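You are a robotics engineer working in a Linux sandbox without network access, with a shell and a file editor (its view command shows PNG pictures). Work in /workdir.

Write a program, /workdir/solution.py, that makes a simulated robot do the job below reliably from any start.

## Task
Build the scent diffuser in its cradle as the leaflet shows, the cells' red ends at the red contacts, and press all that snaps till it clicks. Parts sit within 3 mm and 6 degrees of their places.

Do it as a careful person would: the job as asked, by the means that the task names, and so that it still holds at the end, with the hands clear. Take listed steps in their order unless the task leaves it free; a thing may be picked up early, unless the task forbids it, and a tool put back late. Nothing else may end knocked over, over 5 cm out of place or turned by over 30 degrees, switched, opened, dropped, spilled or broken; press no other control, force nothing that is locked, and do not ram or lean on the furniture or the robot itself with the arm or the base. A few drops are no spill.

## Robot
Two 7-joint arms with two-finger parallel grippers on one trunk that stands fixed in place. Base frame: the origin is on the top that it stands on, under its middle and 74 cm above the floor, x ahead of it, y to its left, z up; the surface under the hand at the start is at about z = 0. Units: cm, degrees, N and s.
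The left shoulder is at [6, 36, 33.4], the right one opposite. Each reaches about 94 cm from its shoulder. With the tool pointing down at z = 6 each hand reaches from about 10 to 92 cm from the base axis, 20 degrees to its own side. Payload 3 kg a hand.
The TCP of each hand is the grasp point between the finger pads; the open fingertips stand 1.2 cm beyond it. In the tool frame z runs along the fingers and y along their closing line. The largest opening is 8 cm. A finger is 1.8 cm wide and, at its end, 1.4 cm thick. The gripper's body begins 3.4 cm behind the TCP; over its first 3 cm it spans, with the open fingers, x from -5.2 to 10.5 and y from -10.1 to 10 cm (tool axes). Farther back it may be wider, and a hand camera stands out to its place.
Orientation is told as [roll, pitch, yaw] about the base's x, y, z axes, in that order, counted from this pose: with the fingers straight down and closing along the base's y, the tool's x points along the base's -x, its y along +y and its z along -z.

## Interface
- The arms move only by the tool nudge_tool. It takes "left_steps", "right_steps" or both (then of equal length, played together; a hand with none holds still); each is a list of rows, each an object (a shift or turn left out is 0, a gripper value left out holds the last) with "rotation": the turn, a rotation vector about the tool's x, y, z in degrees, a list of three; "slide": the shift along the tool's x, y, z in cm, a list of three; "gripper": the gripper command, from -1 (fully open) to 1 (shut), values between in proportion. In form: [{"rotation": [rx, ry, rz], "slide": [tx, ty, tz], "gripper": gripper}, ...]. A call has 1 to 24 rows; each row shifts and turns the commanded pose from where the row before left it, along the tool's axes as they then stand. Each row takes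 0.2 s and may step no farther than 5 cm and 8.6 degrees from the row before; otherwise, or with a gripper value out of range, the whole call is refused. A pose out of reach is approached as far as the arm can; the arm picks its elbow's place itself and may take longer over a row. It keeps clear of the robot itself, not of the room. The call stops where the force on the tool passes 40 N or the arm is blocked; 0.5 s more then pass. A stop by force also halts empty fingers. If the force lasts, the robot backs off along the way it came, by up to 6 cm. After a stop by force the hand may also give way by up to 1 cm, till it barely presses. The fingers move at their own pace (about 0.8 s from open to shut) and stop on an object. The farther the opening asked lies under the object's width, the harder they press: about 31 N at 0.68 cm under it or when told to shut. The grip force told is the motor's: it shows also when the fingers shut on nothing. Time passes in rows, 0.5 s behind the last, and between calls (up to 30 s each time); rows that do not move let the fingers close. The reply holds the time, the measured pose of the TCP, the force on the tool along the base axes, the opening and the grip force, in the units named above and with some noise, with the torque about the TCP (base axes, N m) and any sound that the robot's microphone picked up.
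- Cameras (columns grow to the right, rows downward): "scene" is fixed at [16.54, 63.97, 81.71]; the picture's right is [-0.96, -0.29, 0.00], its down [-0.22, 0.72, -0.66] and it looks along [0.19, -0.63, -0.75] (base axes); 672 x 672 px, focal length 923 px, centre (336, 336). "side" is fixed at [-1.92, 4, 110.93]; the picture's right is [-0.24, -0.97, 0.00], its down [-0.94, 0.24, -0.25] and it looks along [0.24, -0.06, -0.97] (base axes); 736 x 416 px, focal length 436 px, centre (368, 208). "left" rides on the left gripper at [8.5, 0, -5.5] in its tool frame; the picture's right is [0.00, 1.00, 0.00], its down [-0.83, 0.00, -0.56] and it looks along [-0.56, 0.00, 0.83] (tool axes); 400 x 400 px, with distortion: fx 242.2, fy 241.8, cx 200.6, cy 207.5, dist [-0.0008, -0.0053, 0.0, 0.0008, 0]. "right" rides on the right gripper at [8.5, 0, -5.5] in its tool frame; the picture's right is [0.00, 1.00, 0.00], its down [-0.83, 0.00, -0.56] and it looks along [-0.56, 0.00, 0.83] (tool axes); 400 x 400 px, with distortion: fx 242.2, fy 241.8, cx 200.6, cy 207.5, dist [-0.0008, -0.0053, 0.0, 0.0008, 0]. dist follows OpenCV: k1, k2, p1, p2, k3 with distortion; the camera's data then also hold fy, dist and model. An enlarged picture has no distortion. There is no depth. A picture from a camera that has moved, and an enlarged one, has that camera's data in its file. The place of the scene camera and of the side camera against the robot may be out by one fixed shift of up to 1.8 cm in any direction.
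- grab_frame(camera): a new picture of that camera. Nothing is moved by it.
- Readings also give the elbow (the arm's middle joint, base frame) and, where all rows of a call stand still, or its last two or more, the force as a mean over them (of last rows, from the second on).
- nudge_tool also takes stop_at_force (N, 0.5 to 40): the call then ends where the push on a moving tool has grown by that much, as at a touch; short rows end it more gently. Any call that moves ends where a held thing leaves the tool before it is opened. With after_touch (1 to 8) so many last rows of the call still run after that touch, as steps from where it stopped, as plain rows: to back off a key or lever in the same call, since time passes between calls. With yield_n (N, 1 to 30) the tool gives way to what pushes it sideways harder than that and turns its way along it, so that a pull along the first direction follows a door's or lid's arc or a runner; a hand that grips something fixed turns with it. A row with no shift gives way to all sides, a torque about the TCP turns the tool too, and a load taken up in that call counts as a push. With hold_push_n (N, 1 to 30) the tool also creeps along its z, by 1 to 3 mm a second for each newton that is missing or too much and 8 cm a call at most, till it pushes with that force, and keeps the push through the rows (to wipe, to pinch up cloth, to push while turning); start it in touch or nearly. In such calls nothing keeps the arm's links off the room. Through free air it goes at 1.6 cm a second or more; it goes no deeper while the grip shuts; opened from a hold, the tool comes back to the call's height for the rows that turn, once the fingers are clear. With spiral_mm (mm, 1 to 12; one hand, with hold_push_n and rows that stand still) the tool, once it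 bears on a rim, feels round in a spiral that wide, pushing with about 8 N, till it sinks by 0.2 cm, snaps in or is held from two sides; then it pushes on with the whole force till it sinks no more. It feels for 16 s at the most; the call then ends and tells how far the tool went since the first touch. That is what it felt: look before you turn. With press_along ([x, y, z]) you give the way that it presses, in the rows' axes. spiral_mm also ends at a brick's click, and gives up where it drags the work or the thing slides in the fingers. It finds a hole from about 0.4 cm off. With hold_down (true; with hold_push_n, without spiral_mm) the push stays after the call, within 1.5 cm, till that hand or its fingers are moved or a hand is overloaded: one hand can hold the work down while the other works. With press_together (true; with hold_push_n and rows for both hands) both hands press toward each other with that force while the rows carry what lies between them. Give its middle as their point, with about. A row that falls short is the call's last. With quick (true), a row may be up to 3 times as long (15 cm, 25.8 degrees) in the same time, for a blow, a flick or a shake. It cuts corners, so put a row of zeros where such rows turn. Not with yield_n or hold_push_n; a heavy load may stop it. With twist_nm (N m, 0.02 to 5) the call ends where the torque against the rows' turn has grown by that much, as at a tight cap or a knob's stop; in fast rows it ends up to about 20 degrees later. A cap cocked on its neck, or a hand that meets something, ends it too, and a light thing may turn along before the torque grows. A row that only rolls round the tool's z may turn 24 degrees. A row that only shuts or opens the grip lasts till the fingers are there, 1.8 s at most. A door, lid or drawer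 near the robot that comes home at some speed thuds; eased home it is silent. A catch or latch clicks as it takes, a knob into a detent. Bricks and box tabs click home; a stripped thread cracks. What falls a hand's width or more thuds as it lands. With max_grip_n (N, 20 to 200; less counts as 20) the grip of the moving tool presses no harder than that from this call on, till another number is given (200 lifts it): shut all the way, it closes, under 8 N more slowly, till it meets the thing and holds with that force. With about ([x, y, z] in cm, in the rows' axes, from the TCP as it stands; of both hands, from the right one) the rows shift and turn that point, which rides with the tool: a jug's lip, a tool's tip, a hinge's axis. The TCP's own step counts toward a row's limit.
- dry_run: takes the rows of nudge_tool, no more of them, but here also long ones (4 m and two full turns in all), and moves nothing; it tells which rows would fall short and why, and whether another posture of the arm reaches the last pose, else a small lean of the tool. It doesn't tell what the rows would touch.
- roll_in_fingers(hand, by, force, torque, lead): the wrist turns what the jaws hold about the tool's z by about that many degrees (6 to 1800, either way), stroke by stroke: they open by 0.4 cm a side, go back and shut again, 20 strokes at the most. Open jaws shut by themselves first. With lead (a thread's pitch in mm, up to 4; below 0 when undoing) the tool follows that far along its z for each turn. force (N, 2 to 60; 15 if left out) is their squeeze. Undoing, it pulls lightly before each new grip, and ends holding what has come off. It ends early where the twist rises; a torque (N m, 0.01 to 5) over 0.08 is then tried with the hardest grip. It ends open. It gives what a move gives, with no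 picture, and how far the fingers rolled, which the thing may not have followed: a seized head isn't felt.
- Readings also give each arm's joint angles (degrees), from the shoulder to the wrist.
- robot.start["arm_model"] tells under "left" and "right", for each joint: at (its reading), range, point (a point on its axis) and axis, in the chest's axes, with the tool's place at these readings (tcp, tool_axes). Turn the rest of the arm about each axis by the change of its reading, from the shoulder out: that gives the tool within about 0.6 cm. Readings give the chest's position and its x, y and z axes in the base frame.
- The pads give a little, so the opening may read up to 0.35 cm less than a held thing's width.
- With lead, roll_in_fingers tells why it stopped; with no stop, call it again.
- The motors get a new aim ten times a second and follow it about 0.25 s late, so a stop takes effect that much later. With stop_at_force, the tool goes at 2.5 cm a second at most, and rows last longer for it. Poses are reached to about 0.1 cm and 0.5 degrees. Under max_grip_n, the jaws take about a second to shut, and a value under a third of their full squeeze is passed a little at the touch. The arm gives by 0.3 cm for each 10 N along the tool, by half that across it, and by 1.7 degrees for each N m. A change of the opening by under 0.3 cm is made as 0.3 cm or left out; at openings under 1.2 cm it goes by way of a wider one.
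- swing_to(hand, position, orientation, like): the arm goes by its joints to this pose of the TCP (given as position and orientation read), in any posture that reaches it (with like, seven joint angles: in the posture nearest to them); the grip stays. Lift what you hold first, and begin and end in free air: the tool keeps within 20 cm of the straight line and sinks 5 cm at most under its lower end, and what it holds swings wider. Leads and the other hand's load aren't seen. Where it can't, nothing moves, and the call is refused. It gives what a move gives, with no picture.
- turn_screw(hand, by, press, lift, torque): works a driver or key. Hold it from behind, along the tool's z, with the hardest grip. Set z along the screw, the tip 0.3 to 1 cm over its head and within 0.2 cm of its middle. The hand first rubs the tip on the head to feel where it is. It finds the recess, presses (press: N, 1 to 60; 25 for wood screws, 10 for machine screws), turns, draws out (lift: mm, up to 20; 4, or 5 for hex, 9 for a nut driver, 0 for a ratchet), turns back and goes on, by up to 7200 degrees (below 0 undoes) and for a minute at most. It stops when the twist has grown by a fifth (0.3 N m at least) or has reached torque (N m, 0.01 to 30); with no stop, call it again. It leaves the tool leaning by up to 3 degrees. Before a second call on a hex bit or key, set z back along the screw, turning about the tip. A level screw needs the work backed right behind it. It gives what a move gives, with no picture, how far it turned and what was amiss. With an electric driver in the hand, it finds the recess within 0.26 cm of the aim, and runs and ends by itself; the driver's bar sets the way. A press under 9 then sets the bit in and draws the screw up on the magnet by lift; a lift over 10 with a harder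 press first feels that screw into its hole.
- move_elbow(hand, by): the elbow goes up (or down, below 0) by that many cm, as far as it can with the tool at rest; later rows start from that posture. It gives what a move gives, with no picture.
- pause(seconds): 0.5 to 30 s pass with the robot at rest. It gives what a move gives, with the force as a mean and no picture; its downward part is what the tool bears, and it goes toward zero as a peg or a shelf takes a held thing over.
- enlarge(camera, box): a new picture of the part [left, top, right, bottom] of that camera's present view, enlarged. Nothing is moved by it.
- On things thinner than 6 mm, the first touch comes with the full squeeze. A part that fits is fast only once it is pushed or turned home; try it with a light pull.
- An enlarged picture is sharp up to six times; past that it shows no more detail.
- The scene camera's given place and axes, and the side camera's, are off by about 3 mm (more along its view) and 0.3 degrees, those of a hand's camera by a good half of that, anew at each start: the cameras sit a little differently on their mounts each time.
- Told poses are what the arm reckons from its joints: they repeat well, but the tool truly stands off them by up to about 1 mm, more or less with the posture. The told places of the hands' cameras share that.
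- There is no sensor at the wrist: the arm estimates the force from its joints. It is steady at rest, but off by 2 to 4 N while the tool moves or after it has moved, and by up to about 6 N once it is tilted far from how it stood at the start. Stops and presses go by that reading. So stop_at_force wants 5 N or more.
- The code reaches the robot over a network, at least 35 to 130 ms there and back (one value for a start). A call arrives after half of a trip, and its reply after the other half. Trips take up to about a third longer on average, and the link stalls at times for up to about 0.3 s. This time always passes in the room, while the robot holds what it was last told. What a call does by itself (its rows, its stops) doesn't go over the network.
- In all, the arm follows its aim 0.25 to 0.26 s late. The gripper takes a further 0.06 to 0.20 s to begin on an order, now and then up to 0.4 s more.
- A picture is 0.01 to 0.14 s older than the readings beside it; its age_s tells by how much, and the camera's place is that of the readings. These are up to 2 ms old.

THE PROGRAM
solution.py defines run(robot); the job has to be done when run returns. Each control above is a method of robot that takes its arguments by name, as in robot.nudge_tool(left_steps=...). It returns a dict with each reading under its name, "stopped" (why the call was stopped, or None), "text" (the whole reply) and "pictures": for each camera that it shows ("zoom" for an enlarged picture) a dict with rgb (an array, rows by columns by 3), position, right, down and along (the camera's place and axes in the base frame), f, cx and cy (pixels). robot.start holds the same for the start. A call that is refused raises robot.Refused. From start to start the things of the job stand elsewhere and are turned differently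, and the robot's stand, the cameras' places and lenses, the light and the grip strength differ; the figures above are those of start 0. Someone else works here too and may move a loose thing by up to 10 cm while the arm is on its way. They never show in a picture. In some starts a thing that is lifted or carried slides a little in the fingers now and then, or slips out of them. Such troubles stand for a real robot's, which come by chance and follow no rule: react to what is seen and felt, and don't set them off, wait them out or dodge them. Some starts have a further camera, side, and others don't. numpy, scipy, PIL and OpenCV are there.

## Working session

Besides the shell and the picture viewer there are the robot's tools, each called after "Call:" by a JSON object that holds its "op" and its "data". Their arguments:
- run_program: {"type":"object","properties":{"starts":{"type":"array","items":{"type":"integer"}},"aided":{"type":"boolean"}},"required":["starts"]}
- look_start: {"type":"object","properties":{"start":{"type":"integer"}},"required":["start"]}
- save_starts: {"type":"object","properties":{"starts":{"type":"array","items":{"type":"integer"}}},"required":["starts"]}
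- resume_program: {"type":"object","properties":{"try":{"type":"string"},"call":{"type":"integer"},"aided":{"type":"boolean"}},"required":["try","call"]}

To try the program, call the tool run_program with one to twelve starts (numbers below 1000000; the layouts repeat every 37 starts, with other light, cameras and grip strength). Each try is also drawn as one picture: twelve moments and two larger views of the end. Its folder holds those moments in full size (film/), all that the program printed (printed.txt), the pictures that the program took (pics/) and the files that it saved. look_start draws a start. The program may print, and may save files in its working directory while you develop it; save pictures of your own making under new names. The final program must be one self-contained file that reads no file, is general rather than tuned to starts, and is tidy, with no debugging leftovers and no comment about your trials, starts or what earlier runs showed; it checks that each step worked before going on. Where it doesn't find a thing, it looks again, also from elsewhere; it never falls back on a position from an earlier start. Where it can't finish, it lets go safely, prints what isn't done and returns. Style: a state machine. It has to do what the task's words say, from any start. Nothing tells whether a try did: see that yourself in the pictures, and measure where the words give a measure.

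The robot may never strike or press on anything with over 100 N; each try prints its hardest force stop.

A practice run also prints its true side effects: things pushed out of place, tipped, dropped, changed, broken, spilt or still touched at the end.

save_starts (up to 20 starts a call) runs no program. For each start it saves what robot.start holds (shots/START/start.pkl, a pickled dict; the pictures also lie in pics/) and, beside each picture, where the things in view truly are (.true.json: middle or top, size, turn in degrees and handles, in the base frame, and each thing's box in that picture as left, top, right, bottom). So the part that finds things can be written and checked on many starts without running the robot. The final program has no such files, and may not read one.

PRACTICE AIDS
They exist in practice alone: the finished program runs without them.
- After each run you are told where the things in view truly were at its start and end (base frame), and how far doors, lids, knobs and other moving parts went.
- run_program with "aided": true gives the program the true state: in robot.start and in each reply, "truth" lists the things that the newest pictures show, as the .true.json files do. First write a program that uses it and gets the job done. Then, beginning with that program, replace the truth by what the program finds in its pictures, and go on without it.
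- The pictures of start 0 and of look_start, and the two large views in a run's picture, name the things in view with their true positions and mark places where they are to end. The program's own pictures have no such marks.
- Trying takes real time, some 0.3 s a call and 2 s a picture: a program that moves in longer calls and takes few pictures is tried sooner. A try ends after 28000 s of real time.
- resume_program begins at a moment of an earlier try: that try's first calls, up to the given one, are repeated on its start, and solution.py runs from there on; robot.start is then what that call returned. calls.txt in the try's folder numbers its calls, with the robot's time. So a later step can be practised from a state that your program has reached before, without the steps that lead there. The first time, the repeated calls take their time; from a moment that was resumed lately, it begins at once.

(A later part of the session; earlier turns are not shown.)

Call:
{"op": "run_program", "data": {"starts": [6054,7033,7000,7003,7006,7009,7012,7015,7018,7021,7024,7027], "aided": true}}

```text
start 6054: the program ran to its end; ended at 1529 s after 1599 calls; force stops 0; side effects: none; picture: runs/080_start6054/film.png
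truly, at the start (base frame, cm): diffuser chassis middle [23.7, 28.0, 1.6], turned 86.0 degrees; small fan middle [38.7, 12.3, 0.5], turned 143.0 degrees; circuit board middle [41.1, 24.7, 1.4], turned -120.0 degrees; filter pad middle [50.0, -16.3, 0.5], turned 148.0 degrees; scented tube bundle middle [36.8, -25.8, 3.4], turned 100.0 degrees; fan retainer middle [37.6, 7.1, 0.5], turned -92.0 degrees; fan retainer middle [15.7, 12.2, 0.5], turned 14.0 degrees; battery cell middle [33.8, 27.5, 0.7], turned -42.0 degrees; battery cell middle [49.0, 19.2, 1.0], turned -170.0 degrees; diffuser cover middle [18.9, -15.0, 1.7], turned -24.0 degrees; battery hatch middle [52.2, 34.3, 0.8], turned 27.0 degrees; speed knob middle [54.5, 10.6, 0.8], turned -165.0 degrees; green key cap middle [20.4, 4.0, 0.6], turned 33.0 degrees; red key cap middle [55.5, 6.6, 0.6], turned -78.0 degrees; turret cup middle [34.3, -16.7, 1.7], turned 110.0 degrees; clear sleeve middle [29.2, -43.9, 2.8], turned 169.0 degrees
truly, at the end (base frame, cm): diffuser chassis middle [29.5, 4.0, 2.2], turned -90.0 degrees; small fan middle [29.4, -1.4, 2.6], turned 180.0 degrees; circuit board middle [29.5, 4.0, 4.0], turned -90.0 degrees; filter pad middle [29.4, -1.4, 4.9], turned 35.0 degrees; scented tube bundle middle [29.4, -1.5, 8.9], turned 54.0 degrees; battery cell middle [30.6, 9.6, 2.9], turned -90.0 degrees; battery cell middle [28.4, 9.6, 2.9], turned -90.0 degrees; diffuser cover middle [29.5, 4.0, 3.2], turned -90.0 degrees; battery hatch middle [29.5, 9.6, 4.8], turned 90.0 degrees; speed knob middle [30.3, 4.0, 5.3], turned 15.0 degrees; green key cap middle [28.2, 5.1, 5.1], turned -42.0 degrees; red key cap middle [28.2, 2.9, 5.1], turned 147.0 degrees; turret cup middle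 [29.5, -1.5, 6.1], turned 126.0 degrees; clear sleeve middle [29.5, -1.5, 9.7], turned -67.0 degrees; vent cap middle [29.5, -1.5, 13.5], turned -90.0 degrees
The diffuser is built.

start 7033: the program ran to its end; ended at 1348 s after 1425 calls; force stops 0; side effects: none; picture: runs/080_start7033/film.png
truly, at the start (base frame, cm): diffuser chassis middle [21.4, -19.1, 1.6], turned -148.0 degrees; small fan middle [37.8, -30.2, 0.5], turned -146.0 degrees; circuit board middle [46.2, -24.1, 1.4], turned 41.0 degrees; filter pad middle [43.7, -47.3, 0.5], turned 65.0 degrees; scented tube bundle middle [43.8, -81.0, 3.4], turned 80.0 degrees; fan retainer middle [38.2, -51.5, 0.5], turned -98.0 degrees; battery cell middle [37.8, -39.2, 0.7], turned 111.0 degrees; battery cell middle [48.2, -37.3, 0.7], turned -42.0 degrees; diffuser cover middle [16.1, -67.8, 1.7], turned -114.0 degrees; battery hatch middle [16.6, -49.7, 0.8], turned -156.0 degrees; speed knob middle [52.2, -47.4, 0.8], turned -73.0 degrees; green key cap middle [28.7, -30.6, 0.6], turned -139.0 degrees; red key cap middle [51.9, -54.3, 0.6], turned -9.0 degrees; turret cup middle [57.8, -79.1, 1.7], turned -90.0 degrees; clear sleeve middle [21.8, -83.7, 2.8], turned 55.0 degrees; vent cap middle [44.5, -63.7, 1.0], turned 96.0 degrees
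truly, at the end (base frame, cm): diffuser chassis middle [29.6, -46.0, 2.2], turned -90.0 degrees; small fan middle [29.6, -51.6, 2.6], turned -180.0 degrees; circuit board middle [29.6, -46.1, 4.0], turned -91.0 degrees; filter pad middle [29.6, -51.6, 4.9], turned 49.0 degrees; scented tube bundle middle [29.6, -51.5, 8.9], turned 54.0 degrees; battery cell middle [30.7, -40.4, 3.0], turned -90.0 degrees; battery cell middle [28.5, -40.4, 2.9], turned -90.0 degrees; diffuser cover middle [29.6, -46.0, 3.2], turned -90.0 degrees; battery hatch middle [29.6, -40.4, 4.8], turned -90.0 degrees; speed knob middle [30.4, -46.1, 5.3], turned 136.0 degrees; green key cap middle [28.3, -44.9, 5.1], turned 145.0 degrees; red key cap middle [28.3, -47.1, 5.1], turned 171.0 degrees; turret cup middle [29.6, -51.5, 6.1], turned 54.0 degrees; clear sleeve middle [29.6, -51.5, 9.7], turned 171.0 degrees; vent cap middle [29.6, -51.5, 13.5], turned 54.0 degrees
The diffuser is built.

start 7000: the program ran to its end; ended at 1588 s after 1650 calls; force stops 0; side effects: none; picture: runs/080_start7000/film.png
truly, at the start (base frame, cm): diffuser chassis middle [14.6, 16.6, 1.6], turned 57.0 degrees; small fan middle [17.8, -1.7, 0.5], turned 157.0 degrees; circuit board middle [31.2, 27.9, 1.4], turned -94.0 degrees; filter pad middle [36.9, 0.1, 0.5], turned -164.0 degrees; scented tube bundle middle [30.2, -34.5, 3.4], turned 81.0 degrees; fan retainer middle [46.7, 24.6, 0.5], turned -121.0 degrees; fan retainer middle [47.7, 29.1, 0.5], turned -144.0 degrees; battery cell middle [41.1, 7.2, 0.7], turned 42.0 degrees; battery cell middle [43.7, -0.1, 0.7], turned -81.0 degrees; diffuser cover middle [28.5, -49.0, 1.7], turned -26.0 degrees; battery hatch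 middle [36.0, 18.4, 0.8], turned -55.0 degrees; speed knob middle [41.4, 36.4, 0.8], turned 9.0 degrees; green key cap middle [29.6, 17.1, 0.6], turned 61.0 degrees; red key cap middle [24.0, 3.6, 0.6], turned -53.0 degrees; turret cup middle [46.2, -40.1, 1.7], turned -114.0 degrees; clear sleeve middle [37.2, -16.9, 2.8], turned -20.0 degrees
truly, at the end (base frame, cm): diffuser chassis middle [29.5, -6.1, 2.2], turned -90.0 degrees; small fan middle [29.4, -11.5, 2.6], turned -90.0 degrees; circuit board middle [29.5, -6.1, 4.0], turned -89.0 degrees; filter pad middle [29.5, -11.5, 4.9], turned -34.0 degrees; scented tube bundle middle [29.4, -11.7, 8.9], turned 54.0 degrees; fan retainer middle [31.1, -13.2, 3.6], turned 149.0 degrees; fan retainer middle [27.9, -10.0, 3.6], turned 73.0 degrees; battery cell middle [28.4, -0.5, 2.9], turned -91.0 degrees; battery cell middle [30.6, -0.5, 2.9], turned -90.0 degrees; diffuser cover middle [29.5, -6.1, 3.2], turned -90.0 degrees; battery hatch middle [29.5, -0.5, 4.8], turned -90.0 degrees; speed knob middle [30.3, -6.1, 5.3], turned 105.0 degrees; green key cap middle [28.1, -5.0, 5.1], turned 152.0 degrees; red key cap middle [28.2, -7.2, 5.1], turned -157.0 degrees; turret cup middle [29.5, -11.6, 6.1], turned -90.0 degrees; clear sleeve middle [29.5, -11.6, 9.7], turned 58.0 degrees
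The diffuser is built.

start 7003: the program ran to its end; ended at 1248 s after 1058 calls; force stops 0; side effects: none; picture: runs/080_start7003/film.png
truly, at the start (base frame, cm): diffuser chassis middle [19.3, 5.2, 1.6], turned -55.0 degrees; small fan middle [46.7, 16.3, 0.5], turned -97.0 degrees; circuit board middle [49.5, 6.2, 1.4], turned -125.0 degrees; filter pad middle [50.4, -44.9, 0.5], turned 61.0 degrees; scented tube bundle middle [43.3, -58.2, 3.4], turned 96.0 degrees; fan retainer middle [19.0, -19.7, 0.5], turned -44.0 degrees; fan retainer middle [53.9, -35.6, 0.5], turned -157.0 degrees; battery cell middle [34.7, -7.9, 0.7], turned -118.0 degrees; battery cell middle [41.8, -4.3, 0.7], turned -6.0 degrees; diffuser cover middle [23.3, -56.2, 1.7], turned 126.0 degrees; battery hatch middle [37.3, -21.7, 0.8], turned -167.0 degrees; speed knob middle [48.8, -61.3, 0.8], turned 2.0 degrees; green key cap middle [20.2, -28.5, 0.6], turned 106.0 degrees; red key cap middle [27.2, -40.1, 0.6], turned -6.0 degrees; turret cup middle [29.6, -74.4, 1.7], turned 123.0 degrees; clear sleeve middle [50.0, -21.4, 2.8], turned -89.0 degrees
truly, at the end (base frame, cm): diffuser chassis middle [29.6, -26.0, 2.2], turned -90.0 degrees; small fan middle [29.5, -31.5, 2.6], turned 0.0 degrees; circuit board middle [29.6, -26.0, 4.0], turned -90.0 degrees; filter pad middle [50.4, -44.9, 0.5], turned 61.0 degrees; scented tube bundle middle [43.3, -58.2, 3.4], turned 96.0 degrees; fan retainer middle [28.0, -29.9, 3.6], turned 38.0 degrees; battery cell middle [30.7, -20.4, 2.9], turned -90.0 degrees; battery cell middle [28.5, -20.4, 2.9], turned -90.0 degrees; diffuser cover middle [29.6, -26.0, 3.2], turned -90.0 degrees; battery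 hatch middle [29.5, -20.4, 4.8], turned -90.0 degrees; speed knob middle [48.8, -61.3, 0.8], turned 2.0 degrees; green key cap middle [20.2, -28.5, 0.6], turned 106.0 degrees; red key cap middle [28.3, -27.1, 5.1], turned 83.0 degrees; turret cup middle [29.6, -74.4, 1.7], turned 123.0 degrees; clear sleeve middle [50.0, -21.4, 2.8], turned -89.0 degrees; vent cap middle [42.4, -30.3, 1.0], turned 64.0 degrees
Not done: green key cap, speed knob, filter pad, turret cup, tube bundle, clear sleeve, vent cap

start 7006: the program ran to its end; ended at 1445 s after 1490 calls; force stops 0; side effects: none; picture: runs/080_start7006/film.png
truly, at the start (base frame, cm): diffuser chassis middle [13.3, 14.6, 1.6], turned -155.0 degrees; small fan middle [43.4, 7.8, 0.5], turned 60.0 degrees; circuit board middle [31.3, 35.9, 1.4], turned -66.0 degrees; filter pad middle [44.2, -7.2, 0.5], turned 99.0 degrees; scented tube bundle middle [31.8, -33.3, 3.4], turned 95.0 degrees; fan retainer middle [42.6, 2.2, 0.5], turned 43.0 degrees; fan retainer middle [55.2, 32.4, 0.5], turned 152.0 degrees; battery cell middle [34.9, 20.7, 0.7], turned 10.0 degrees; battery cell middle [42.6, 18.6, 0.7], turned 87.0 degrees; diffuser cover middle [16.4, -18.3, 1.7], turned -15.0 degrees; battery hatch middle [36.7, 45.4, 0.8], turned 105.0 degrees; speed knob middle [27.2, 22.9, 0.8], turned 14.0 degrees; green key cap middle [31.9, -17.4, 0.6], turned -69.0 degrees; red key cap middle [37.6, 4.8, 0.6], turned -70.0 degrees; turret cup middle [15.5, -3.5, 1.7], turned -128.0 degrees; clear sleeve middle [60.9, -27.9, 2.8], turned 96.0 degrees
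truly, at the end (base frame, cm): diffuser chassis middle [29.5, 4.0, 2.2], turned -90.0 degrees; small fan middle [29.5, -1.4, 2.6], turned 90.0 degrees; circuit board middle [29.5, 4.0, 4.0], turned -90.0 degrees; filter pad middle [29.5, -1.5, 4.9], turned 140.0 degrees; scented tube bundle middle [29.4, -1.6, 8.9], turned 54.0 degrees; fan retainer middle [31.1, -3.1, 3.6], turned 73.0 degrees; fan retainer middle [27.9, 0.1, 3.6], turned 63.0 degrees; battery cell middle [30.6, 9.6, 2.9], turned -90.0 degrees; battery cell middle [28.4, 9.6, 2.9], turned -90.0 degrees; diffuser cover middle [29.5, 4.0, 3.2], turned -90.0 degrees; battery hatch middle [29.5, 9.6, 4.8], turned -90.0 degrees; speed knob middle [30.3, 4.0, 5.3], turned 118.0 degrees; green key cap middle [28.2, 5.1, 5.1], turned 6.0 degrees; red key cap middle [28.2, 2.9, 5.1], turned 5.0 degrees; turret cup middle [29.5, -1.5, 6.1], turned 126.0 degrees; clear sleeve middle [29.5, -1.5, 9.7], turned -69.0 degrees
The diffuser is built.

start 7009: the program ran to its end; ended at 1542 s after 1594 calls; force stops 0; side effects: none; picture: runs/080_start7009/film.png
truly, at the start (base frame, cm): diffuser chassis middle [9.1, 15.3, 1.6], turned -176.0 degrees; small fan middle [44.4, 26.7, 0.5], turned 160.0 degrees; circuit board middle [29.5, 33.6, 1.4], turned 69.0 degrees; filter pad middle [38.2, 1.8, 0.5], turned -102.0 degrees; scented tube bundle middle [32.5, -29.7, 3.4], turned 113.0 degrees; fan retainer middle [41.9, -11.1, 0.5], turned -23.0 degrees; fan retainer middle [24.5, 15.0, 0.5], turned 5.0 degrees; battery cell middle [29.6, 13.4, 0.7], turned -162.0 degrees; battery cell middle [48.6, 17.9, 0.7], turned -68.0 degrees; diffuser cover middle [50.1, -35.2, 1.7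], turned 21.0 degrees; battery hatch middle [46.0, 2.1, 0.8], turned -141.0 degrees; speed knob middle [36.5, -13.2, 0.8], turned 64.0 degrees; green key cap middle [31.2, -7.6, 0.6], turned 121.0 degrees; red key cap middle [36.5, 6.5, 0.6], turned -87.0 degrees; turret cup middle [23.8, -30.0, 1.7], turned -153.0 degrees; clear sleeve middle [34.2, -19.4, 2.8], turned 83.0 degrees
truly, at the end (base frame, cm): diffuser chassis middle [24.5, -0.9, 2.2], turned -90.0 degrees; small fan middle [24.6, -6.5, 2.6], turned 90.0 degrees; circuit board middle [24.5, -0.9, 4.0], turned -90.0 degrees; filter pad middle [24.6, -6.4, 4.9], turned -12.0 degrees; scented tube bundle middle [24.6, -6.4, 8.9], turned 127.0 degrees; battery cell middle [25.6, 4.7, 2.9], turned -90.0 degrees; battery cell middle [23.4, 4.7, 2.9], turned -91.0 degrees; diffuser cover middle [24.5, -0.9, 3.2], turned -90.0 degrees; battery hatch middle [24.5, 4.7, 4.8], turned -89.0 degrees; speed knob middle [25.3, -0.9, 5.3], turned -25.0 degrees; green key cap middle [23.2, 0.2, 5.1], turned 77.0 degrees; red key cap middle [23.2, -2.0, 5.1], turned -161.0 degrees; turret cup middle [24.6, -6.4, 6.1], turned -18.0 degrees; clear sleeve middle [24.6, -6.4, 9.7], turned -6.0 degrees; vent cap middle [24.6, -6.4, 13.5], turned -162.0 degrees
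The diffuser is built.

start 7012: the program ran to its end; ended at 1325 s after 1420 calls; force stops 0; side effects: none; picture: runs/080_start7012/film.png
truly, at the start (base frame, cm): diffuser chassis middle [26.1, 19.6, 1.6], turned -167.0 degrees; small fan middle [50.4, -22.1, 0.5], turned 97.0 degrees; circuit board middle [45.7, 29.2, 1.4], turned -154.0 degrees; filter pad middle [39.1, -17.5, 0.5], turned -115.0 degrees; scented tube bundle middle [40.7, -42.6, 3.4], turned 95.0 degrees; fan retainer middle [24.4, 11.2, 0.5], turned -98.0 degrees; fan retainer middle [54.3, 28.1, 0.5], turned 50.0 degrees; battery cell middle [39.2, 7.9, 0.7], turned 133.0 degrees; battery cell middle [40.0, -5.8, 0.7], turned -138.0 degrees; diffuser cover middle [23.1, -26.5, 1.7], turned -48.0 degrees; battery hatch middle [41.8, 18.0, 0.8], turned -123.0 degrees; speed knob middle [48.7, 18.4, 0.8], turned 13.0 degrees; green key cap middle [47.1, -12.8, 0.6], turned -86.0 degrees; red key cap middle [44.2, 2.9, 0.6], turned 88.0 degrees; turret cup middle [41.9, -29.2, 1.7], turned -157.0 degrees; clear sleeve middle [52.0, -34.6, 2.8], turned -71.0 degrees
truly, at the end (base frame, cm): diffuser chassis middle [29.5, -6.0, 2.2], turned -90.0 degrees; small fan middle [29.6, -11.4, 2.6], turned -90.0 degrees; circuit board middle [29.5, -6.0, 4.0], turned -90.0 degrees; filter pad middle [29.6, -11.4, 4.9], turned -79.0 degrees; scented tube bundle middle [29.5, -11.4, 8.9], turned -90.0 degrees; fan retainer middle [31.1, -13.1, 3.6], turned -67.0 degrees; battery cell middle [28.4, -0.4, 3.0], turned -90.0 degrees; battery cell middle [30.6, -0.4, 2.9], turned -90.0 degrees; diffuser cover middle [29.5, -6.0, 3.2], turned -90.0 degrees; battery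 hatch middle [29.5, -0.4, 4.8], turned -90.0 degrees; speed knob middle [30.3, -6.0, 5.3], turned -77.0 degrees; green key cap middle [28.2, -4.9, 5.1], turned -11.0 degrees; red key cap middle [28.2, -7.1, 5.1], turned 44.0 degrees; turret cup middle [29.6, -11.5, 6.1], turned -162.0 degrees; clear sleeve middle [29.6, -11.5, 9.7], turned -93.0 degrees; vent cap middle [29.6, -11.5, 13.5], turned -162.0 degrees
The diffuser is built.

start 7015: the program ran to its end; ended at 1476 s after 1452 calls; force stops 0; side effects: none; picture: runs/080_start7015/film.png
truly, at the start (base frame, cm): diffuser chassis middle [9.4, 14.2, 1.6], turned -115.0 degrees; small fan middle [51.1, 5.6, 0.5], turned 91.0 degrees; circuit board middle [46.8, 31.2, 1.4], turned -96.0 degrees; filter pad middle [43.6, -22.1, 0.5], turned 6.0 degrees; scented tube bundle middle [30.1, -33.5, 3.4], turned 63.0 degrees; fan retainer middle [48.4, 25.1, 0.5], turned -161.0 degrees; fan retainer middle [35.9, -8.6, 0.5], turned 56.0 degrees; battery cell middle [33.7, 19.5, 0.7], turned -23.0 degrees; battery cell middle [41.9, 13.8, 0.7], turned -12.0 degrees; diffuser cover middle [15.3, -11.4, 1.7], turned -159.0 degrees; battery hatch middle [36.8, 35.7, 0.8], turned 67.0 degrees; speed knob middle [20.2, 12.5, 0.8], turned -21.0 degrees; green key cap middle [44.8, 6.1, 0.6], turned -160.0 degrees; red key cap middle [24.0, 18.8, 0.6], turned 114.0 degrees; turret cup middle [21.7, 0.5, 1.7], turned -21.0 degrees; clear sleeve middle [43.6, -11.5, 2.8], turned -101.0 degrees
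truly, at the end (base frame, cm): diffuser chassis middle [29.5, 4.1, 2.2], turned -90.0 degrees; small fan middle [29.5, -1.5, 2.6], turned -180.0 degrees; circuit board middle [29.5, 4.1, 4.0], turned -90.0 degrees; filter pad middle [29.5, -1.5, 4.9], turned 51.0 degrees; scented tube bundle middle [29.4, -1.5, 8.9], turned 54.0 degrees; battery cell middle [28.4, 9.7, 2.9], turned -90.0 degrees; battery cell middle [30.6, 9.7, 2.9], turned -90.0 degrees; diffuser cover middle [29.5, 4.1, 3.2], turned -90.0 degrees; battery hatch middle [29.5, 9.7, 4.8], turned -90.0 degrees; speed knob middle [30.3, 4.1, 5.3], turned 139.0 degrees; green key cap middle [28.2, 5.2, 5.1], turned -144.0 degrees; red key cap middle [28.2, 3.0, 5.1], turned 100.0 degrees; turret cup middle [29.5, -1.4, 6.1], turned 54.0 degrees; clear sleeve middle [29.5, -1.4, 9.7], turned 95.0 degrees; vent cap middle [29.5, -1.4, 13.5], turned -90.0 degrees; wedge cap middle [33.5, 66.6, 1.0], turned -125.0 degrees
The diffuser is built.

start 7018: the program ran to its end; ended at 1406 s after 1462 calls; force stops 0; side effects: none; picture: runs/080_start7018/film.png
truly, at the start (base frame, cm): diffuser chassis middle [16.6, 16.7, 1.6], turned 25.0 degrees; small fan middle [23.4, 36.9, 0.5], turned -133.0 degrees; circuit board middle [41.6, 45.4, 1.4], turned 85.0 degrees; filter pad middle [44.8, -19.3, 0.5], turned -175.0 degrees; scented tube bundle middle [34.6, -17.7, 3.4], turned 111.0 degrees; fan retainer middle [44.8, 11.3, 0.5], turned -42.0 degrees; fan retainer middle [18.1, 26.4, 0.5], turned 79.0 degrees; battery cell middle [42.5, 4.1, 0.7], turned 58.0 degrees; battery cell middle [40.8, 16.2, 0.7], turned 31.0 degrees; diffuser cover middle [22.4, -22.2, 1.7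], turned -84.0 degrees; battery hatch middle [36.2, 33.8, 0.8], turned -107.0 degrees; speed knob middle [32.3, 23.1, 0.8], turned -75.0 degrees; green key cap middle [37.0, -3.4, 0.6], turned -110.0 degrees; red key cap middle [23.5, 3.8, 0.6], turned -7.0 degrees; turret cup middle [41.2, -35.4, 1.7], turned -17.0 degrees; clear sleeve middle [44.9, -11.6, 2.8], turned -115.0 degrees
truly, at the end (base frame, cm): diffuser chassis middle [29.5, 4.0, 2.2], turned -90.0 degrees; small fan middle [29.6, -1.5, 2.6], turned -180.0 degrees; circuit board middle [29.6, 4.0, 4.0], turned -90.0 degrees; filter pad middle [29.6, -1.6, 4.9], turned -153.0 degrees; scented tube bundle middle [29.5, -1.7, 8.9], turned 53.0 degrees; fan retainer middle [31.1, -3.1, 3.6], turned 18.0 degrees; battery cell middle [28.4, 9.6, 2.9], turned -90.0 degrees; battery cell middle [30.7, 9.6, 2.9], turned -90.0 degrees; diffuser cover middle [29.5, 4.0, 3.2], turned -90.0 degrees; battery hatch middle [29.6, 9.5, 4.8], turned -90.0 degrees; speed knob middle [30.4, 4.0, 5.3], turned -121.0 degrees; green key cap middle [28.3, 5.1, 5.1], turned -170.0 degrees; red key cap middle [28.3, 2.9, 5.1], turned 67.0 degrees; turret cup middle [29.5, -1.6, 6.1], turned -18.0 degrees; clear sleeve middle [29.5, -1.6, 9.7], turned -30.0 degrees; vent cap middle [29.5, -1.6, 13.5], turned 54.0 degrees
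The diffuser is built.

start 7021: the program ran to its end; ended at 1552 s after 1656 calls; force stops 0; side effects: none; picture: runs/080_start7021/film.png
truly, at the start (base frame, cm): diffuser chassis middle [33.1, 49.1, 1.6], turned 36.0 degrees; small fan middle [16.8, 2.4, 0.5], turned 179.0 degrees; circuit board middle [39.6, 33.5, 1.4], turned -103.0 degrees; filter pad middle [13.2, -25.2, 0.5], turned -117.0 degrees; scented tube bundle middle [27.5, -25.1, 3.4], turned 118.0 degrees; fan retainer middle [60.2, 35.0, 0.5], turned 139.0 degrees; fan retainer middle [38.8, 17.5, 0.5], turned 81.0 degrees; battery cell middle [40.2, 11.8, 0.7], turned -169.0 degrees; battery cell middle [35.6, 26.9, 0.7], turned 147.0 degrees; diffuser cover middle [17.2, -10.0, 1.7], turned 147.0 degrees; battery hatch middle [19.4, 32.8, 0.8], turned -39.0 degrees; speed knob middle [36.8, -7.7, 0.8], turned 176.0 degrees; green key cap middle [34.4, 18.7, 0.6], turned 168.0 degrees; red key cap middle [33.2, 13.9, 0.6], turned 121.0 degrees; turret cup middle [32.7, -1.7, 1.7], turned -94.0 degrees; clear sleeve middle [49.5, -26.6, 2.8], turned -155.0 degrees
truly, at the end (base frame, cm): diffuser chassis middle [24.5, 9.0, 2.2], turned -90.0 degrees; small fan middle [24.5, 3.6, 2.6], turned -90.0 degrees; circuit board middle [24.5, 9.1, 4.0], turned -90.0 degrees; scented tube bundle middle [24.5, 3.6, 8.9], turned -162.0 degrees; fan retainer middle [22.9, 5.1, 3.6], turned 43.0 degrees; fan retainer middle [26.1, 1.9, 3.6], turned 81.0 degrees; battery cell middle [25.6, 14.6, 2.9], turned -90.0 degrees; battery cell middle [23.4, 14.6, 2.9], turned -90.0 degrees; diffuser cover middle [24.5, 9.0, 3.2], turned -90.0 degrees; battery hatch middle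 [24.5, 14.6, 4.8], turned -90.0 degrees; speed knob middle [25.3, 9.1, 5.3], turned -95.0 degrees; turret cup middle [24.5, 3.5, 6.1], turned -162.0 degrees; clear sleeve middle [24.5, 3.5, 9.7], turned -105.0 degrees; vent cap middle [24.5, 3.5, 13.5], turned -162.0 degrees; wedge cap middle [28.3, 65.0, 1.0], turned -30.0 degrees; parts tray middle [32.0, 71.5, 1.2], turned -90.0 degrees
The diffuser is built.

start 7024: the program ran to its end; ended at 1513 s after 1586 calls; force stops 2, the hardest at 60 N; side effects: none; picture: runs/080_start7024/film.png
truly, at the start (base frame, cm): diffuser chassis middle [27.7, 34.0, 1.6], turned -74.0 degrees; small fan middle [21.9, 13.8, 0.5], turned 125.0 degrees; circuit board middle [39.5, 47.9, 1.4], turned -51.0 degrees; filter pad middle [38.4, 15.9, 0.5], turned 110.0 degrees; scented tube bundle middle [28.7, -28.3, 3.4], turned 55.0 degrees; fan retainer middle [36.7, 20.8, 0.5], turned -20.0 degrees; fan retainer middle [43.9, 30.2, 0.5], turned 44.0 degrees; battery cell middle [38.2, 27.3, 0.7], turned -48.0 degrees; battery cell middle [45.7, 40.2, 0.7], turned -93.0 degrees; diffuser cover middle [11.0, -15.9, 1.7], turned -57.0 degrees; battery hatch middle [58.4, 37.5, 0.8], turned -113.0 degrees; speed knob middle [45.6, 34.1, 0.8], turned -95.0 degrees; green key cap middle [41.9, 2.3, 0.6], turned -162.0 degrees; red key cap middle [43.7, 10.3, 0.6], turned -34.0 degrees; turret cup middle [50.0, -20.5, 1.7], turned 175.0 degrees; clear sleeve middle [40.6, -27.2, 2.8], turned -139.0 degrees
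truly, at the end (base frame, cm): diffuser chassis middle [29.5, 9.0, 2.2], turned -90.0 degrees; small fan middle [29.6, 3.6, 2.6], turned 180.0 degrees; circuit board middle [29.6, 9.0, 4.0], turned -90.0 degrees; filter pad middle [29.6, 3.5, 4.9], turned -110.0 degrees; scented tube bundle middle [29.6, 3.4, 8.9], turned 126.0 degrees; fan retainer middle [27.9, 5.1, 3.6], turned -16.0 degrees; battery cell middle [30.6, 14.6, 2.9], turned -90.0 degrees; battery cell middle [28.5, 14.6, 2.9], turned -90.0 degrees; diffuser cover middle [29.5, 9.0, 3.2], turned -90.0 degrees; battery hatch middle [29.6, 14.6, 4.8], turned 90.0 degrees; speed knob middle [30.4, 9.0, 5.3], turned -20.0 degrees; turret cup middle [29.5, 3.5, 6.1], turned -90.0 degrees; clear sleeve middle [29.5, 3.5, 9.7], turned -64.0 degrees; vent cap middle [29.5, 3.5, 13.5], turned -18.0 degrees; wedge cap middle [33.5, 71.6, 1.0], turned -125.0 degrees; wedge cap middle [33.3, 65.0, 1.0], turned -30.0 degrees
The diffuser is built.

start 7027: the program ran to its end; ended at 1527 s after 1590 calls; force stops 1, the hardest at 106 N; side effects: none; picture: runs/080_start7027/film.png
truly, at the start (base frame, cm): diffuser chassis middle [19.7, 29.7, 1.6], turned 68.0 degrees; small fan middle [46.5, 2.4, 0.5], turned 108.0 degrees; circuit board middle [41.7, 48.9, 1.4], turned 77.0 degrees; filter pad middle [19.5, 1.8, 0.5], turned -36.0 degrees; scented tube bundle middle [38.2, -31.6, 3.4], turned 71.0 degrees; fan retainer middle [18.3, 7.6, 0.5], turned -114.0 degrees; fan retainer middle [37.3, 30.8, 0.5], turned 103.0 degrees; battery cell middle [43.5, 18.8, 0.7], turned -51.0 degrees; battery cell middle [42.4, 25.6, 0.7], turned 171.0 degrees; diffuser cover middle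 [15.9, -15.4, 1.7], turned -34.0 degrees; battery hatch middle [35.3, 19.5, 0.8], turned -70.0 degrees; speed knob middle [57.6, 28.5, 0.8], turned 88.0 degrees; green key cap middle [20.4, 12.0, 0.6], turned 9.0 degrees; red key cap middle [33.3, 30.5, 0.6], turned 69.0 degrees; turret cup middle [38.5, 6.6, 1.7], turned -133.0 degrees; clear sleeve middle [40.7, -21.7, 2.8], turned 24.0 degrees
truly, at the end (base frame, cm): diffuser chassis middle [29.5, 4.0, 2.2], turned -90.0 degrees; small fan middle [29.6, -1.5, 2.6], turned 90.0 degrees; circuit board middle [29.5, 4.1, 4.0], turned -90.0 degrees; filter pad middle [29.5, -1.4, 4.9], turned -148.0 degrees; scented tube bundle middle [29.6, -1.6, 8.9], turned 127.0 degrees; battery cell middle [28.4, 9.6, 2.9], turned -90.0 degrees; battery cell middle [30.6, 9.6, 2.9], turned -90.0 degrees; diffuser cover middle [29.5, 4.0, 3.2], turned -90.0 degrees; battery hatch middle [29.5, 9.6, 4.8], turned -90.0 degrees; speed knob middle [30.3, 4.1, 5.3], turned -31.0 degrees; green key cap middle [28.2, 5.2, 5.1], turned 99.0 degrees; turret cup middle [29.5, -1.5, 6.1], turned -90.0 degrees; clear sleeve middle [29.5, -1.5, 9.7], turned 133.0 degrees; vent cap middle [29.5, -1.5, 13.5], turned -18.0 degrees
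The diffuser is built.
```

```bash
cd /workdir && python dev/dig.py 080_start7003 080_start7024 080_start7027; for s in 7024 7027; do echo; grep -n -B7 -A6 "passed" runs/080_start$s/log.txt | cut -c1-230; done
```

```text
##### /workdir/runs/080_start7003
10cap !! grasp: the fingers didn't get round the part call 689 t 682 [20.38,-26.38,6.17] w7.95
10cap !! approach: no way to the place call 712 t 709 [22.04,70.4,44.03] w7.95 | meet the robot's body; short by 2.6 cm and 0.0 degrees
10cap !! approach: no way to the place call 720 t 720 [22.04,70.4,44.03] w7.95 | meet the robot's body; short by 2.2 cm and 0.0 degrees
   ...
10cap !! grasp: the fingers didn't get round the part call 807 t 873 [20.39,-28.59,6.17] w8.01
10cap !! approach: no way to the place call 830 t 908 [22.06,70.44,43.98] w8.01 | meet the robot's body; short by 5.0 cm and 0.0 degrees
10cap !! approach: no way to the place call 838 t 921 [22.06,70.44,43.98] w8.01 | meet the robot's body; short by 2.1 cm and 0.0 degrees
   ...
10cap !! grasp: the fingers didn't get round the part call 859 t 967 [20.61,-27.59,6.18] w8.01
10cap !! approach: no way to the place call 882 t 999 [22.05,70.4,44.02] w8.01 | meet the robot's body; short by 2.7 cm and 0.0 degrees
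10cap !! approach: no way to the place call 890 t 1011 [22.05,70.4,44.02] w8.01 | meet the robot's body; short by 5.1 cm and 0.0 degrees
10cap !! grasp: the fingers didn't get round the part call 903 t 1041 [19.57,-26.65,6.54] w8.01
10cap !! approach: no way to the place call 926 t 1074 [22.09,70.45,44.] w8.01 | meet the robot's body; short by 4.0 cm and 0.0 degrees
10cap !! approach: no way to the place call 934 t 1087 [22.09,70.45,44.] w8.01 | meet the robot's body; short by 5.0 cm and 0.0 degrees
10cap !! plan: no way to take the part call 934 t 1087 [22.09,70.45,44.] w8.01
10cap !! grasp: the fingers didn't get round the part call 999 t 1170 [20.41,-26.43,6.14] w8.01
10cap !! approach: no way to the place call 1022 t 1196 [22.03,70.44,43.99] w8.01 | meet the robot's body; short by 0.8 cm and 0.0 degrees
10cap !! approach: no way to the place call 1030 t 1206 [22.03,70.44,43.99] w8.01 | meet the robot's body; short by 1.8 cm and 0.0 degrees
   ...
10cap END todo 7 call 1058 t 1248 real 1862
##### /workdir/runs/080_start7024
0chas ~ slid #94 t106.0 (held 11.1s) align [ 0.59 0.04 -0.13] -> [0.78 0.05 0.46] [29.6 8.9 8.1] y-90.0 t2 w5.71 tcp[29.66 9.52 8.76]
6cell ~ moved #415 approach cell [45.7 40.2 0.7] y-93.0 t0 -> [51.9 42.1 0.7] y168.0 t21
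6cell ~ moved #416 approach cell [51.9 42.1 0.7] y168.0 t21 -> [52. 42.7 0.7] y168.0 t27
6cell ~ moved #417 approach cell [52. 42.7 0.7] y168.0 t27 -> [52.3 43.3 0.7] y168.0 t73
6cell ~ moved #418 approach cell [52.3 43.3 0.7] y168.0 t73 -> [52.9 43.8 0.7] y168.0 t105
6cell !! approach: the cell is not where it was call 419 t 390 [45.83,40.1,5.69] w7.94 | 041_cell_approach_at s0.03 s0.03 n184
6cell found 1/1 in 0s cell(53,44)0.47
6cell ~ slid #562 t538.4 (held 7.3s) carry [0.02 0.04 0.88] -> [-0.01 -0.02 1.2 ] [28.5 14.6 5.8] y-90.0 t132 w1.26 tcp[28.48 14.59 7. ]
7cove # 670 push 15 row 2 (left hand): the force on the tool passed its limit at 54 N (the readings are from after the stop) {'heard': 'snap'} F[ 0.4 -4.1 2.9] w5.77 off[-0.05 -0.04 0.13]
7cove # 671 row 1 (left hand): the force on the tool passed its limit at 60 N (the readings are from after the stop) F[ 0.2 -0.1 2.1] w6.79 off[-0.08 -0. -0.04]
14bund ~ slid #1014 t949.2 (held 4.7s) carry [-0.08 -0.05 3.01] -> [-5.25 1.2 9.4 ] [ 29.9 -19.7 3.4] y74.0 t176 w0.0 tcp[ 30.94 -14.37 12.78]
14bund !! carry: the part is gone from the fingers call 1014 t 949 [30.94,-14.37,12.78] w0.0
14bund ~ slid #1016 t951.6 (held 7.1s) recover [-5.25 1.2 9.4 ] -> [-5.47 1.38 9.4 ] [ 30. -20. 3.4] y75.0 t180 w4.69 tcp[ 30.95 -14.4 12.78]
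15slee TRIAL [-0.005] [37.41 23.11 2.8 ] y-10 t180
15slee TRIAL [-0.005, 0.12] [40.79 26.52 2.8 ] y-14 t0
16cap END todo 0 call 1586 t 1513 real 2073
##### /workdir/runs/080_start7027
0chas ~ moved #71 grasp chassis [19.7 29.7 1.6] y68.0 t0 -> [18.3 31. 1.8] y85.0 t1
4boar # 375 row 3 (left hand): the force on the tool passed its limit at 106 N (the readings are from after the stop) F[10.7 34.9 -7.7] w3.15
4boar !! set_down: the hand was stopped on its way call 375 t 369 [48.24,37.19,9.43] w3.15
11knob WAY knob was 39 t0 now 43 t0 y90 at [57.59 28.51 0.75] [57.6 28.5 0.8] y88.0 t0
15slee ~ moved #1063 grasp clear sleeve [ 40.7 -21.7 2.8] y24.0 t90 -> [ 39.9 -23. 2.8] y8.0 t90
15slee ~ moved #1064 grasp clear sleeve [ 39.9 -23. 2.8] y8.0 t90 -> [ 39.5 -30.7 2.8] y-49.0 t90
15slee !! grasp: the fingers didn't get round the part call 1067 t 1016 [41.75,-25.27,8.18] w8.0
15slee !! approach: the clear sleeve is not where it was call 1076 t 1022 [46.17,-29.17,9.76] w8.0 | 111_sleeve_approach_at s0. s0.04 n496
15slee found 1/1 in 3s sleeve(37,-33)0.45
15slee found 1/1 in 2s cap(39,-11)0.50
15slee TRIAL [-0.01] [41.06 26.41 2.8 ] y127 t180
15slee TRIAL [-0.01, 0.125] [44.47 30. 2.8 ] y159 t0
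16cap END todo 0 call 1590 t 1527 real 2065

115-  carry cost 2.5 seat [-19.2, 14.5, 51.6, 151.6, 11.9, 11.6, -70.8]
116-    053_cover_align_held s0.75 n495 p4 d[ 0.01 -0.01 -0.03  0.12  0.02 -0.02]
117-    054_cover_align_work s0.73 n266 p5 d[-0.04 -0.14  0.02  0.09 -0.28 -0.15]
118-    055_cover_align_held s0.77 n498 p4 d[ 0.04  0.01  0.03  0.12 -0.03 -0.11]
119-     # 665  row 5 (left hand): touch  F[ 0.2 -1.2  2.1] w5.77 off[-0.03 -0.    0.16]
120-     # 668  row 7 (left hand): touch  F[-0.8 -0.6  4.7] w5.77 off[-0.04  0.01  0.15]
121-     # 669 push 8   F[ 1.7 -2.2 15.5] w5.77 off[-0.08 -0.    0.1 ]
122:     # 670 push 15 row 2 (left hand): the force on the tool passed its limit at 54 N (the readings are from after the stop) {'heard': 'snap'} F[ 0.4 -4.1  2.9] w5.77 off[-0.05 -0.04  0.13]
123:     # 671  row 1 (left hand): the force on the tool passed its limit at 60 N (the readings are from after the stop)  F[ 0.2 -0.1  2.1] w6.79 off[-0.08 -0.   -0.04]
124-    TRUE cover [-0.01 -0.04  2.6 ] y0 t0 clicked
125-== step 8 battery hatch call 673 t 648 real 979
126-  plan hatch left cost 0.2 at [58.44 37.45  2.23] yaw -23 lean 16 final True call 673
127-    056_hatch_approach_at s0.51 n365 p4 d[ 0.08 -0.01 -0.05 -0.03 -0.13  0.22]
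128-    057_hatch_carry_held s0.43 n244 p4 d[-0.04  0.03  0.    0.2  -0.42 -0.07] #0 of [0.43 0.42 0.38 0.2 ]
129-  carry cost 2.0 seat [-19.2, 1.1, 58.9, 162.1, 18.3, 30.6, -157.6]

70-     # 333 push 15  {'heard': 'snap'} F[-2.4 -4.4 13.5] w1.1 off[ 0.05 -0.01  0.02]
71-    TRUE fan retainer [ 4.03 -1.51  3.  ] y-47 t0 clicked
72-== step 4 circuit board call 337 t 328 real 519
73-  plan board left cost 0.7 at [41.78 48.83  1.7 ] yaw 77 lean 16 final False call 337
74-    031_board_approach_at s0.65 n509 p4 d[ 0.07  0.06 -0.06 -0.08 -0.11 -0.1 ]
75-    032_board_carry_held s0.53 n403 p4 d[ 0.02  0.04 -0.   -0.06 -0.3  -0.12]
76-  carry cost 6.0 stage [52.5 43.5  0. ] [-151.8, -23.8, 137.7, 160.5, -14.9, -5.4, 80.9]
77:     # 375  row 3 (left hand): the force on the tool passed its limit at 106 N (the readings are from after the stop)  F[10.7 34.9 -7.7] w3.15
78-  !! set_down: the hand was stopped on its way call 375 t 369 (array([48.24, 37.19,  9.43]), 3.15, [-158.8, -9.6, 155.7, 160.2, -13.5, -4.6, 23.3])
79-    033_board_carry_held s0.54 n404 p4 d[ 0.    0.    0.01 -0.15  0.1   0.01]
80-  carry cost 6.0 stage [52.5 43.5  0. ] [-163.2, -8.3, 160.2, 161.5, -15.3, -5.5, 24.0]
81-     dry 4 row 2 (row 2: joint 1, 3 at its end (1 is at the shoulder); short by 5.8 cm and 5.0 degrees; another posture of the arm 
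82-     dry 6 row 5 (row 5: joint 1, 3 at its end (1 is at the shoulder); short by 3.3 cm and 0.0 degrees; another posture of the arm 
83-     dry 6 row 5 (row 5: joint 1, 3 at its end (1 is at the shoulder); short by 3.6 cm and 1.0 degrees; another posture of the arm 
```

```bash
cd /workdir && sed -n 1,100p runs/080_start7027/log.txt | grep -v "^    [0-9][0-9][0-9]_" | cut -c1-170; sed -n 335,378p runs/080_start7027/calls.txt | awk '{printf "%s:%s:%s ",$1,$2,substr($4,1,3)}'; ls runs/080_start7027/pics | grep -v zoom | head; ls runs/080_start7027/film
```

```text
== step 0 chassis call 0 t 0 real 0
  found 19/19 in 39s hatch(35,19)0.64 retainer(37,31)0.57 retainer(18,8)0.55 cap(39,-11)0.52 cap(33,30)0.51 cap(20,12)0.49 cradle(30,4)0.44 cover(16,-15)0.42 bundle(38,-3
  plan chassis right cost 4.2 at [17.86 25.02  1.64] yaw -96 lean 30 final False call 51
     ~ moved #71 grasp chassis [19.7 29.7  1.6] y68.0 t0 -> [18.3 31.   1.8] y85.0 t1
  carry cost 7.2 stage [ 45.5 -44.    0. ] [48.7, 45.0, 22.1, 110.2, -105.8, 4.3, -98.7]
     dry 10 row 2 (row 2: the arm would meet the other arm; short by 3.8 cm and 0.0 degrees; another posture of the arm reaches the 
     dry 11 row 2 (row 2: the arm would meet the other arm; short by 3.8 cm and 0.0 degrees; another posture of the arm reaches the 
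     dry 11 row 2 (row 2: the arm would meet the other arm; short by 6.3 cm and 0.0 degrees; another posture of the arm reaches the 
     dry 12 row 2 (row 2: the arm would meet the other arm; short by 3.8 cm and 0.0 degrees; another posture of the arm reaches the 
     dry 11 row 2, 3 (row 2: the arm would meet the other arm; short by 8.8 cm and 0.0 degrees; another posture of the arm reaches t
     dry 12 row 2 (row 2: the arm would meet the other arm; short by 6.3 cm and 0.0 degrees; another posture of the arm reaches the 
     dry 12 row 2 (row 2: the arm would meet the other arm; short by 3.8 cm and 0.0 degrees; another posture of the arm reaches the 
     dry 13 row 2 (row 2: the arm would meet the other arm; short by 3.8 cm and 0.0 degrees; another posture of the arm reaches the 
     dry 13 row 2 (row 2: the arm would meet the other arm; short by 6.3 cm and 0.0 degrees; another posture of the arm reaches the 
     dry 13 row 2 (row 2: the arm would meet the other arm; short by 6.3 cm and 0.0 degrees; another posture of the arm reaches the 
     dry 13 row 2, 3 (row 2: the arm would meet the other arm; short by 8.8 cm and 0.0 degrees; another posture of the arm reaches t
     dry 13 row 2, 3 (row 2: the arm would meet the other arm; short by 8.8 cm and 0.0 degrees; another posture of the arm reaches t
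     # 115  row 5 (right hand): touch  F[-0.1  2.7  1.4] w5.72
    TRUE chassis [47.99 16.04  1.  ] y-70 t0 
  plan chassis right cost 0.1 at [ 45.97 -43.83   1.47] yaw 20 lean 0 final True call 118
  carry cost 0.1 seat [9.1, 31.3, 38.0, 129.4, -38.6, 30.7, -13.1]
    TRUE chassis [ 0.08 -0.03  1.6 ] y0 t0 
== step 1 fan call 174 t 189 real 392
  plan fan right cost 0.0 at [46.5   2.36  1.4 ] yaw -253 lean 0 final True call 174
  carry cost 0.2 seat [37.6, 12.9, 15.6, 152.0, -12.4, 15.9, -25.7]
     # 229  row 14 (right hand): touch  F[1.2 0.6 1.3] w3.9 off[0.02 0.05 0.07]
     # 230 push 10   F[ 1.2 -0.2  8.5] w3.9 off[0.05 0.09 0.06]
    TRUE fan [5.44 0.01 2.  ] y-180 t0 
== step 2 fan retainer call 238 t 234 real 435
  plan retainer right cost 0.2 at [18.36  7.51  1.4 ] yaw 60 lean 0 final True call 238
  carry cost 0.2 seat [21.3, 13.9, 26.8, 152.1, -22.6, 16.8, -50.3]
     # 282  row 7 (right hand): touch  F[-0.5 -0.1  4.1] w1.1 off[-0.    0.06  0.26]
     # 283 push 8   F[ 1.1 -0.4  7.6] w1.1 off[-0.01  0.06  0.25]
     # 284 push 15  {'heard': 'snap'} F[ 0.  -2.5 13.4] w1.1 off[0.03 0.04 0.15]
    TRUE fan retainer [7.14 1.64 3.  ] y36 t0 clicked
== step 3 fan retainer call 288 t 281 real 473
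  plan retainer right cost 0.4 at [37.3  30.74  1.4 ] yaw -0 lean 0 final True call 288
  carry cost 0.2 seat [21.0, 16.2, 32.2, 150.1, -28.3, 17.9, -40.5]
     # 332 push 8   F[-2.  -2.5  9.8] w1.1 off[0.04 0.01 0.13]
     # 333 push 15  {'heard': 'snap'} F[-2.4 -4.4 13.5] w1.1 off[ 0.05 -0.01  0.02]
    TRUE fan retainer [ 4.03 -1.51  3.  ] y-47 t0 clicked
== step 4 circuit board call 337 t 328 real 519
  plan board left cost 0.7 at [41.78 48.83  1.7 ] yaw 77 lean 16 final False call 337
  carry cost 6.0 stage [52.5 43.5  0. ] [-151.8, -23.8, 137.7, 160.5, -14.9, -5.4, 80.9]
     # 375  row 3 (left hand): the force on the tool passed its limit at 106 N (the readings are from after the stop)  F[10.7 34.9 -7.7] w3.15
  !! set_down: the hand was stopped on its way call 375 t 369 (array([48.24, 37.19,  9.43]), 3.15, [-158.8, -9.6, 155.7, 160.2, -13.5, -4.6, 23.3])
  carry cost 6.0 stage [52.5 43.5  0. ] [-163.2, -8.3, 160.2, 161.5, -15.3, -5.5, 24.0]
     dry 4 row 2 (row 2: joint 1, 3 at its end (1 is at the shoulder); short by 5.8 cm and 5.0 degrees; another posture of the arm 
     dry 6 row 5 (row 5: joint 1, 3 at its end (1 is at the shoulder); short by 3.3 cm and 0.0 degrees; another posture of the arm 
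     dry 6 row 5 (row 5: joint 1, 3 at its end (1 is at the shoulder); short by 3.6 cm and 1.0 degrees; another posture of the arm 
    TRUE circuit board [-39.39  22.95   0.8 ] y110 t0 
  plan board left cost 0.0 at [52.35 43.92  1.55] yaw -70 lean 0 final True call 401
  carry cost 0.3 seat [-85.4, -14.4, 145.2, 154.0, 31.8, 16.2, -150.7]
     # 453 push 10   F[-1.6  1.8 10.3] w1.3 off[ 0.05 -0.03  0.02]
    TRUE circuit board [0.01 0.09 3.4 ] y-0 t0 
== step 5 cell call 460 t 430 real 627
  plan cell right cost 0.3 at [42.37 25.54  1.65] yaw -9 lean 0 final True call 460
335:325.8:nud 336:326.6:nud 337:328.0:nud 338:329.4:mov 339:329.5:dry 340:330.3:nud 341:336.4:nud 342:337.6:nud 343:340.4:swi 344:341.3:mov 345:341.5:dry 346:342.8:nud 347:345.2:nud 348:346.0:nud 349:347.6:nud 350:347.6:enl 351:347.9:enl 352:348.0:enl 353:348.1:enl 354:350.1:nud 355:351.0:nud 356:351.8:nud 357:352.6:nud 358:355.6:nud 359:356.4:nud 360:357.1:nud 361:357.9:nud 362:358.8:nud 363:359.8:nud 364:360.9:pau 365:361.8:nud 366:361.9:enl 367:362.0:enl 368:362.0:enl 369:362.1:enl 370:363.6:mov 371:363.7:dry 372:364.7:nud 373:365.5:nud 374:367.8:nud 375:369.1:nud 376:370.2:pau 377:370.9:nud 378:371.0:enl 000_left.json
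000_left.png
000_right.json
000_right.png
000_scene.json
000_scene.png
000_side.json
000_side.png
00_0s.png
01_75s.png
02_110s.png
03_177s.png
04_244s.png
05_378s.png
06_522s.png
07_755s.png
08_883s.png
09_1088s.png
10_1271s.png
11_1527s.png
```

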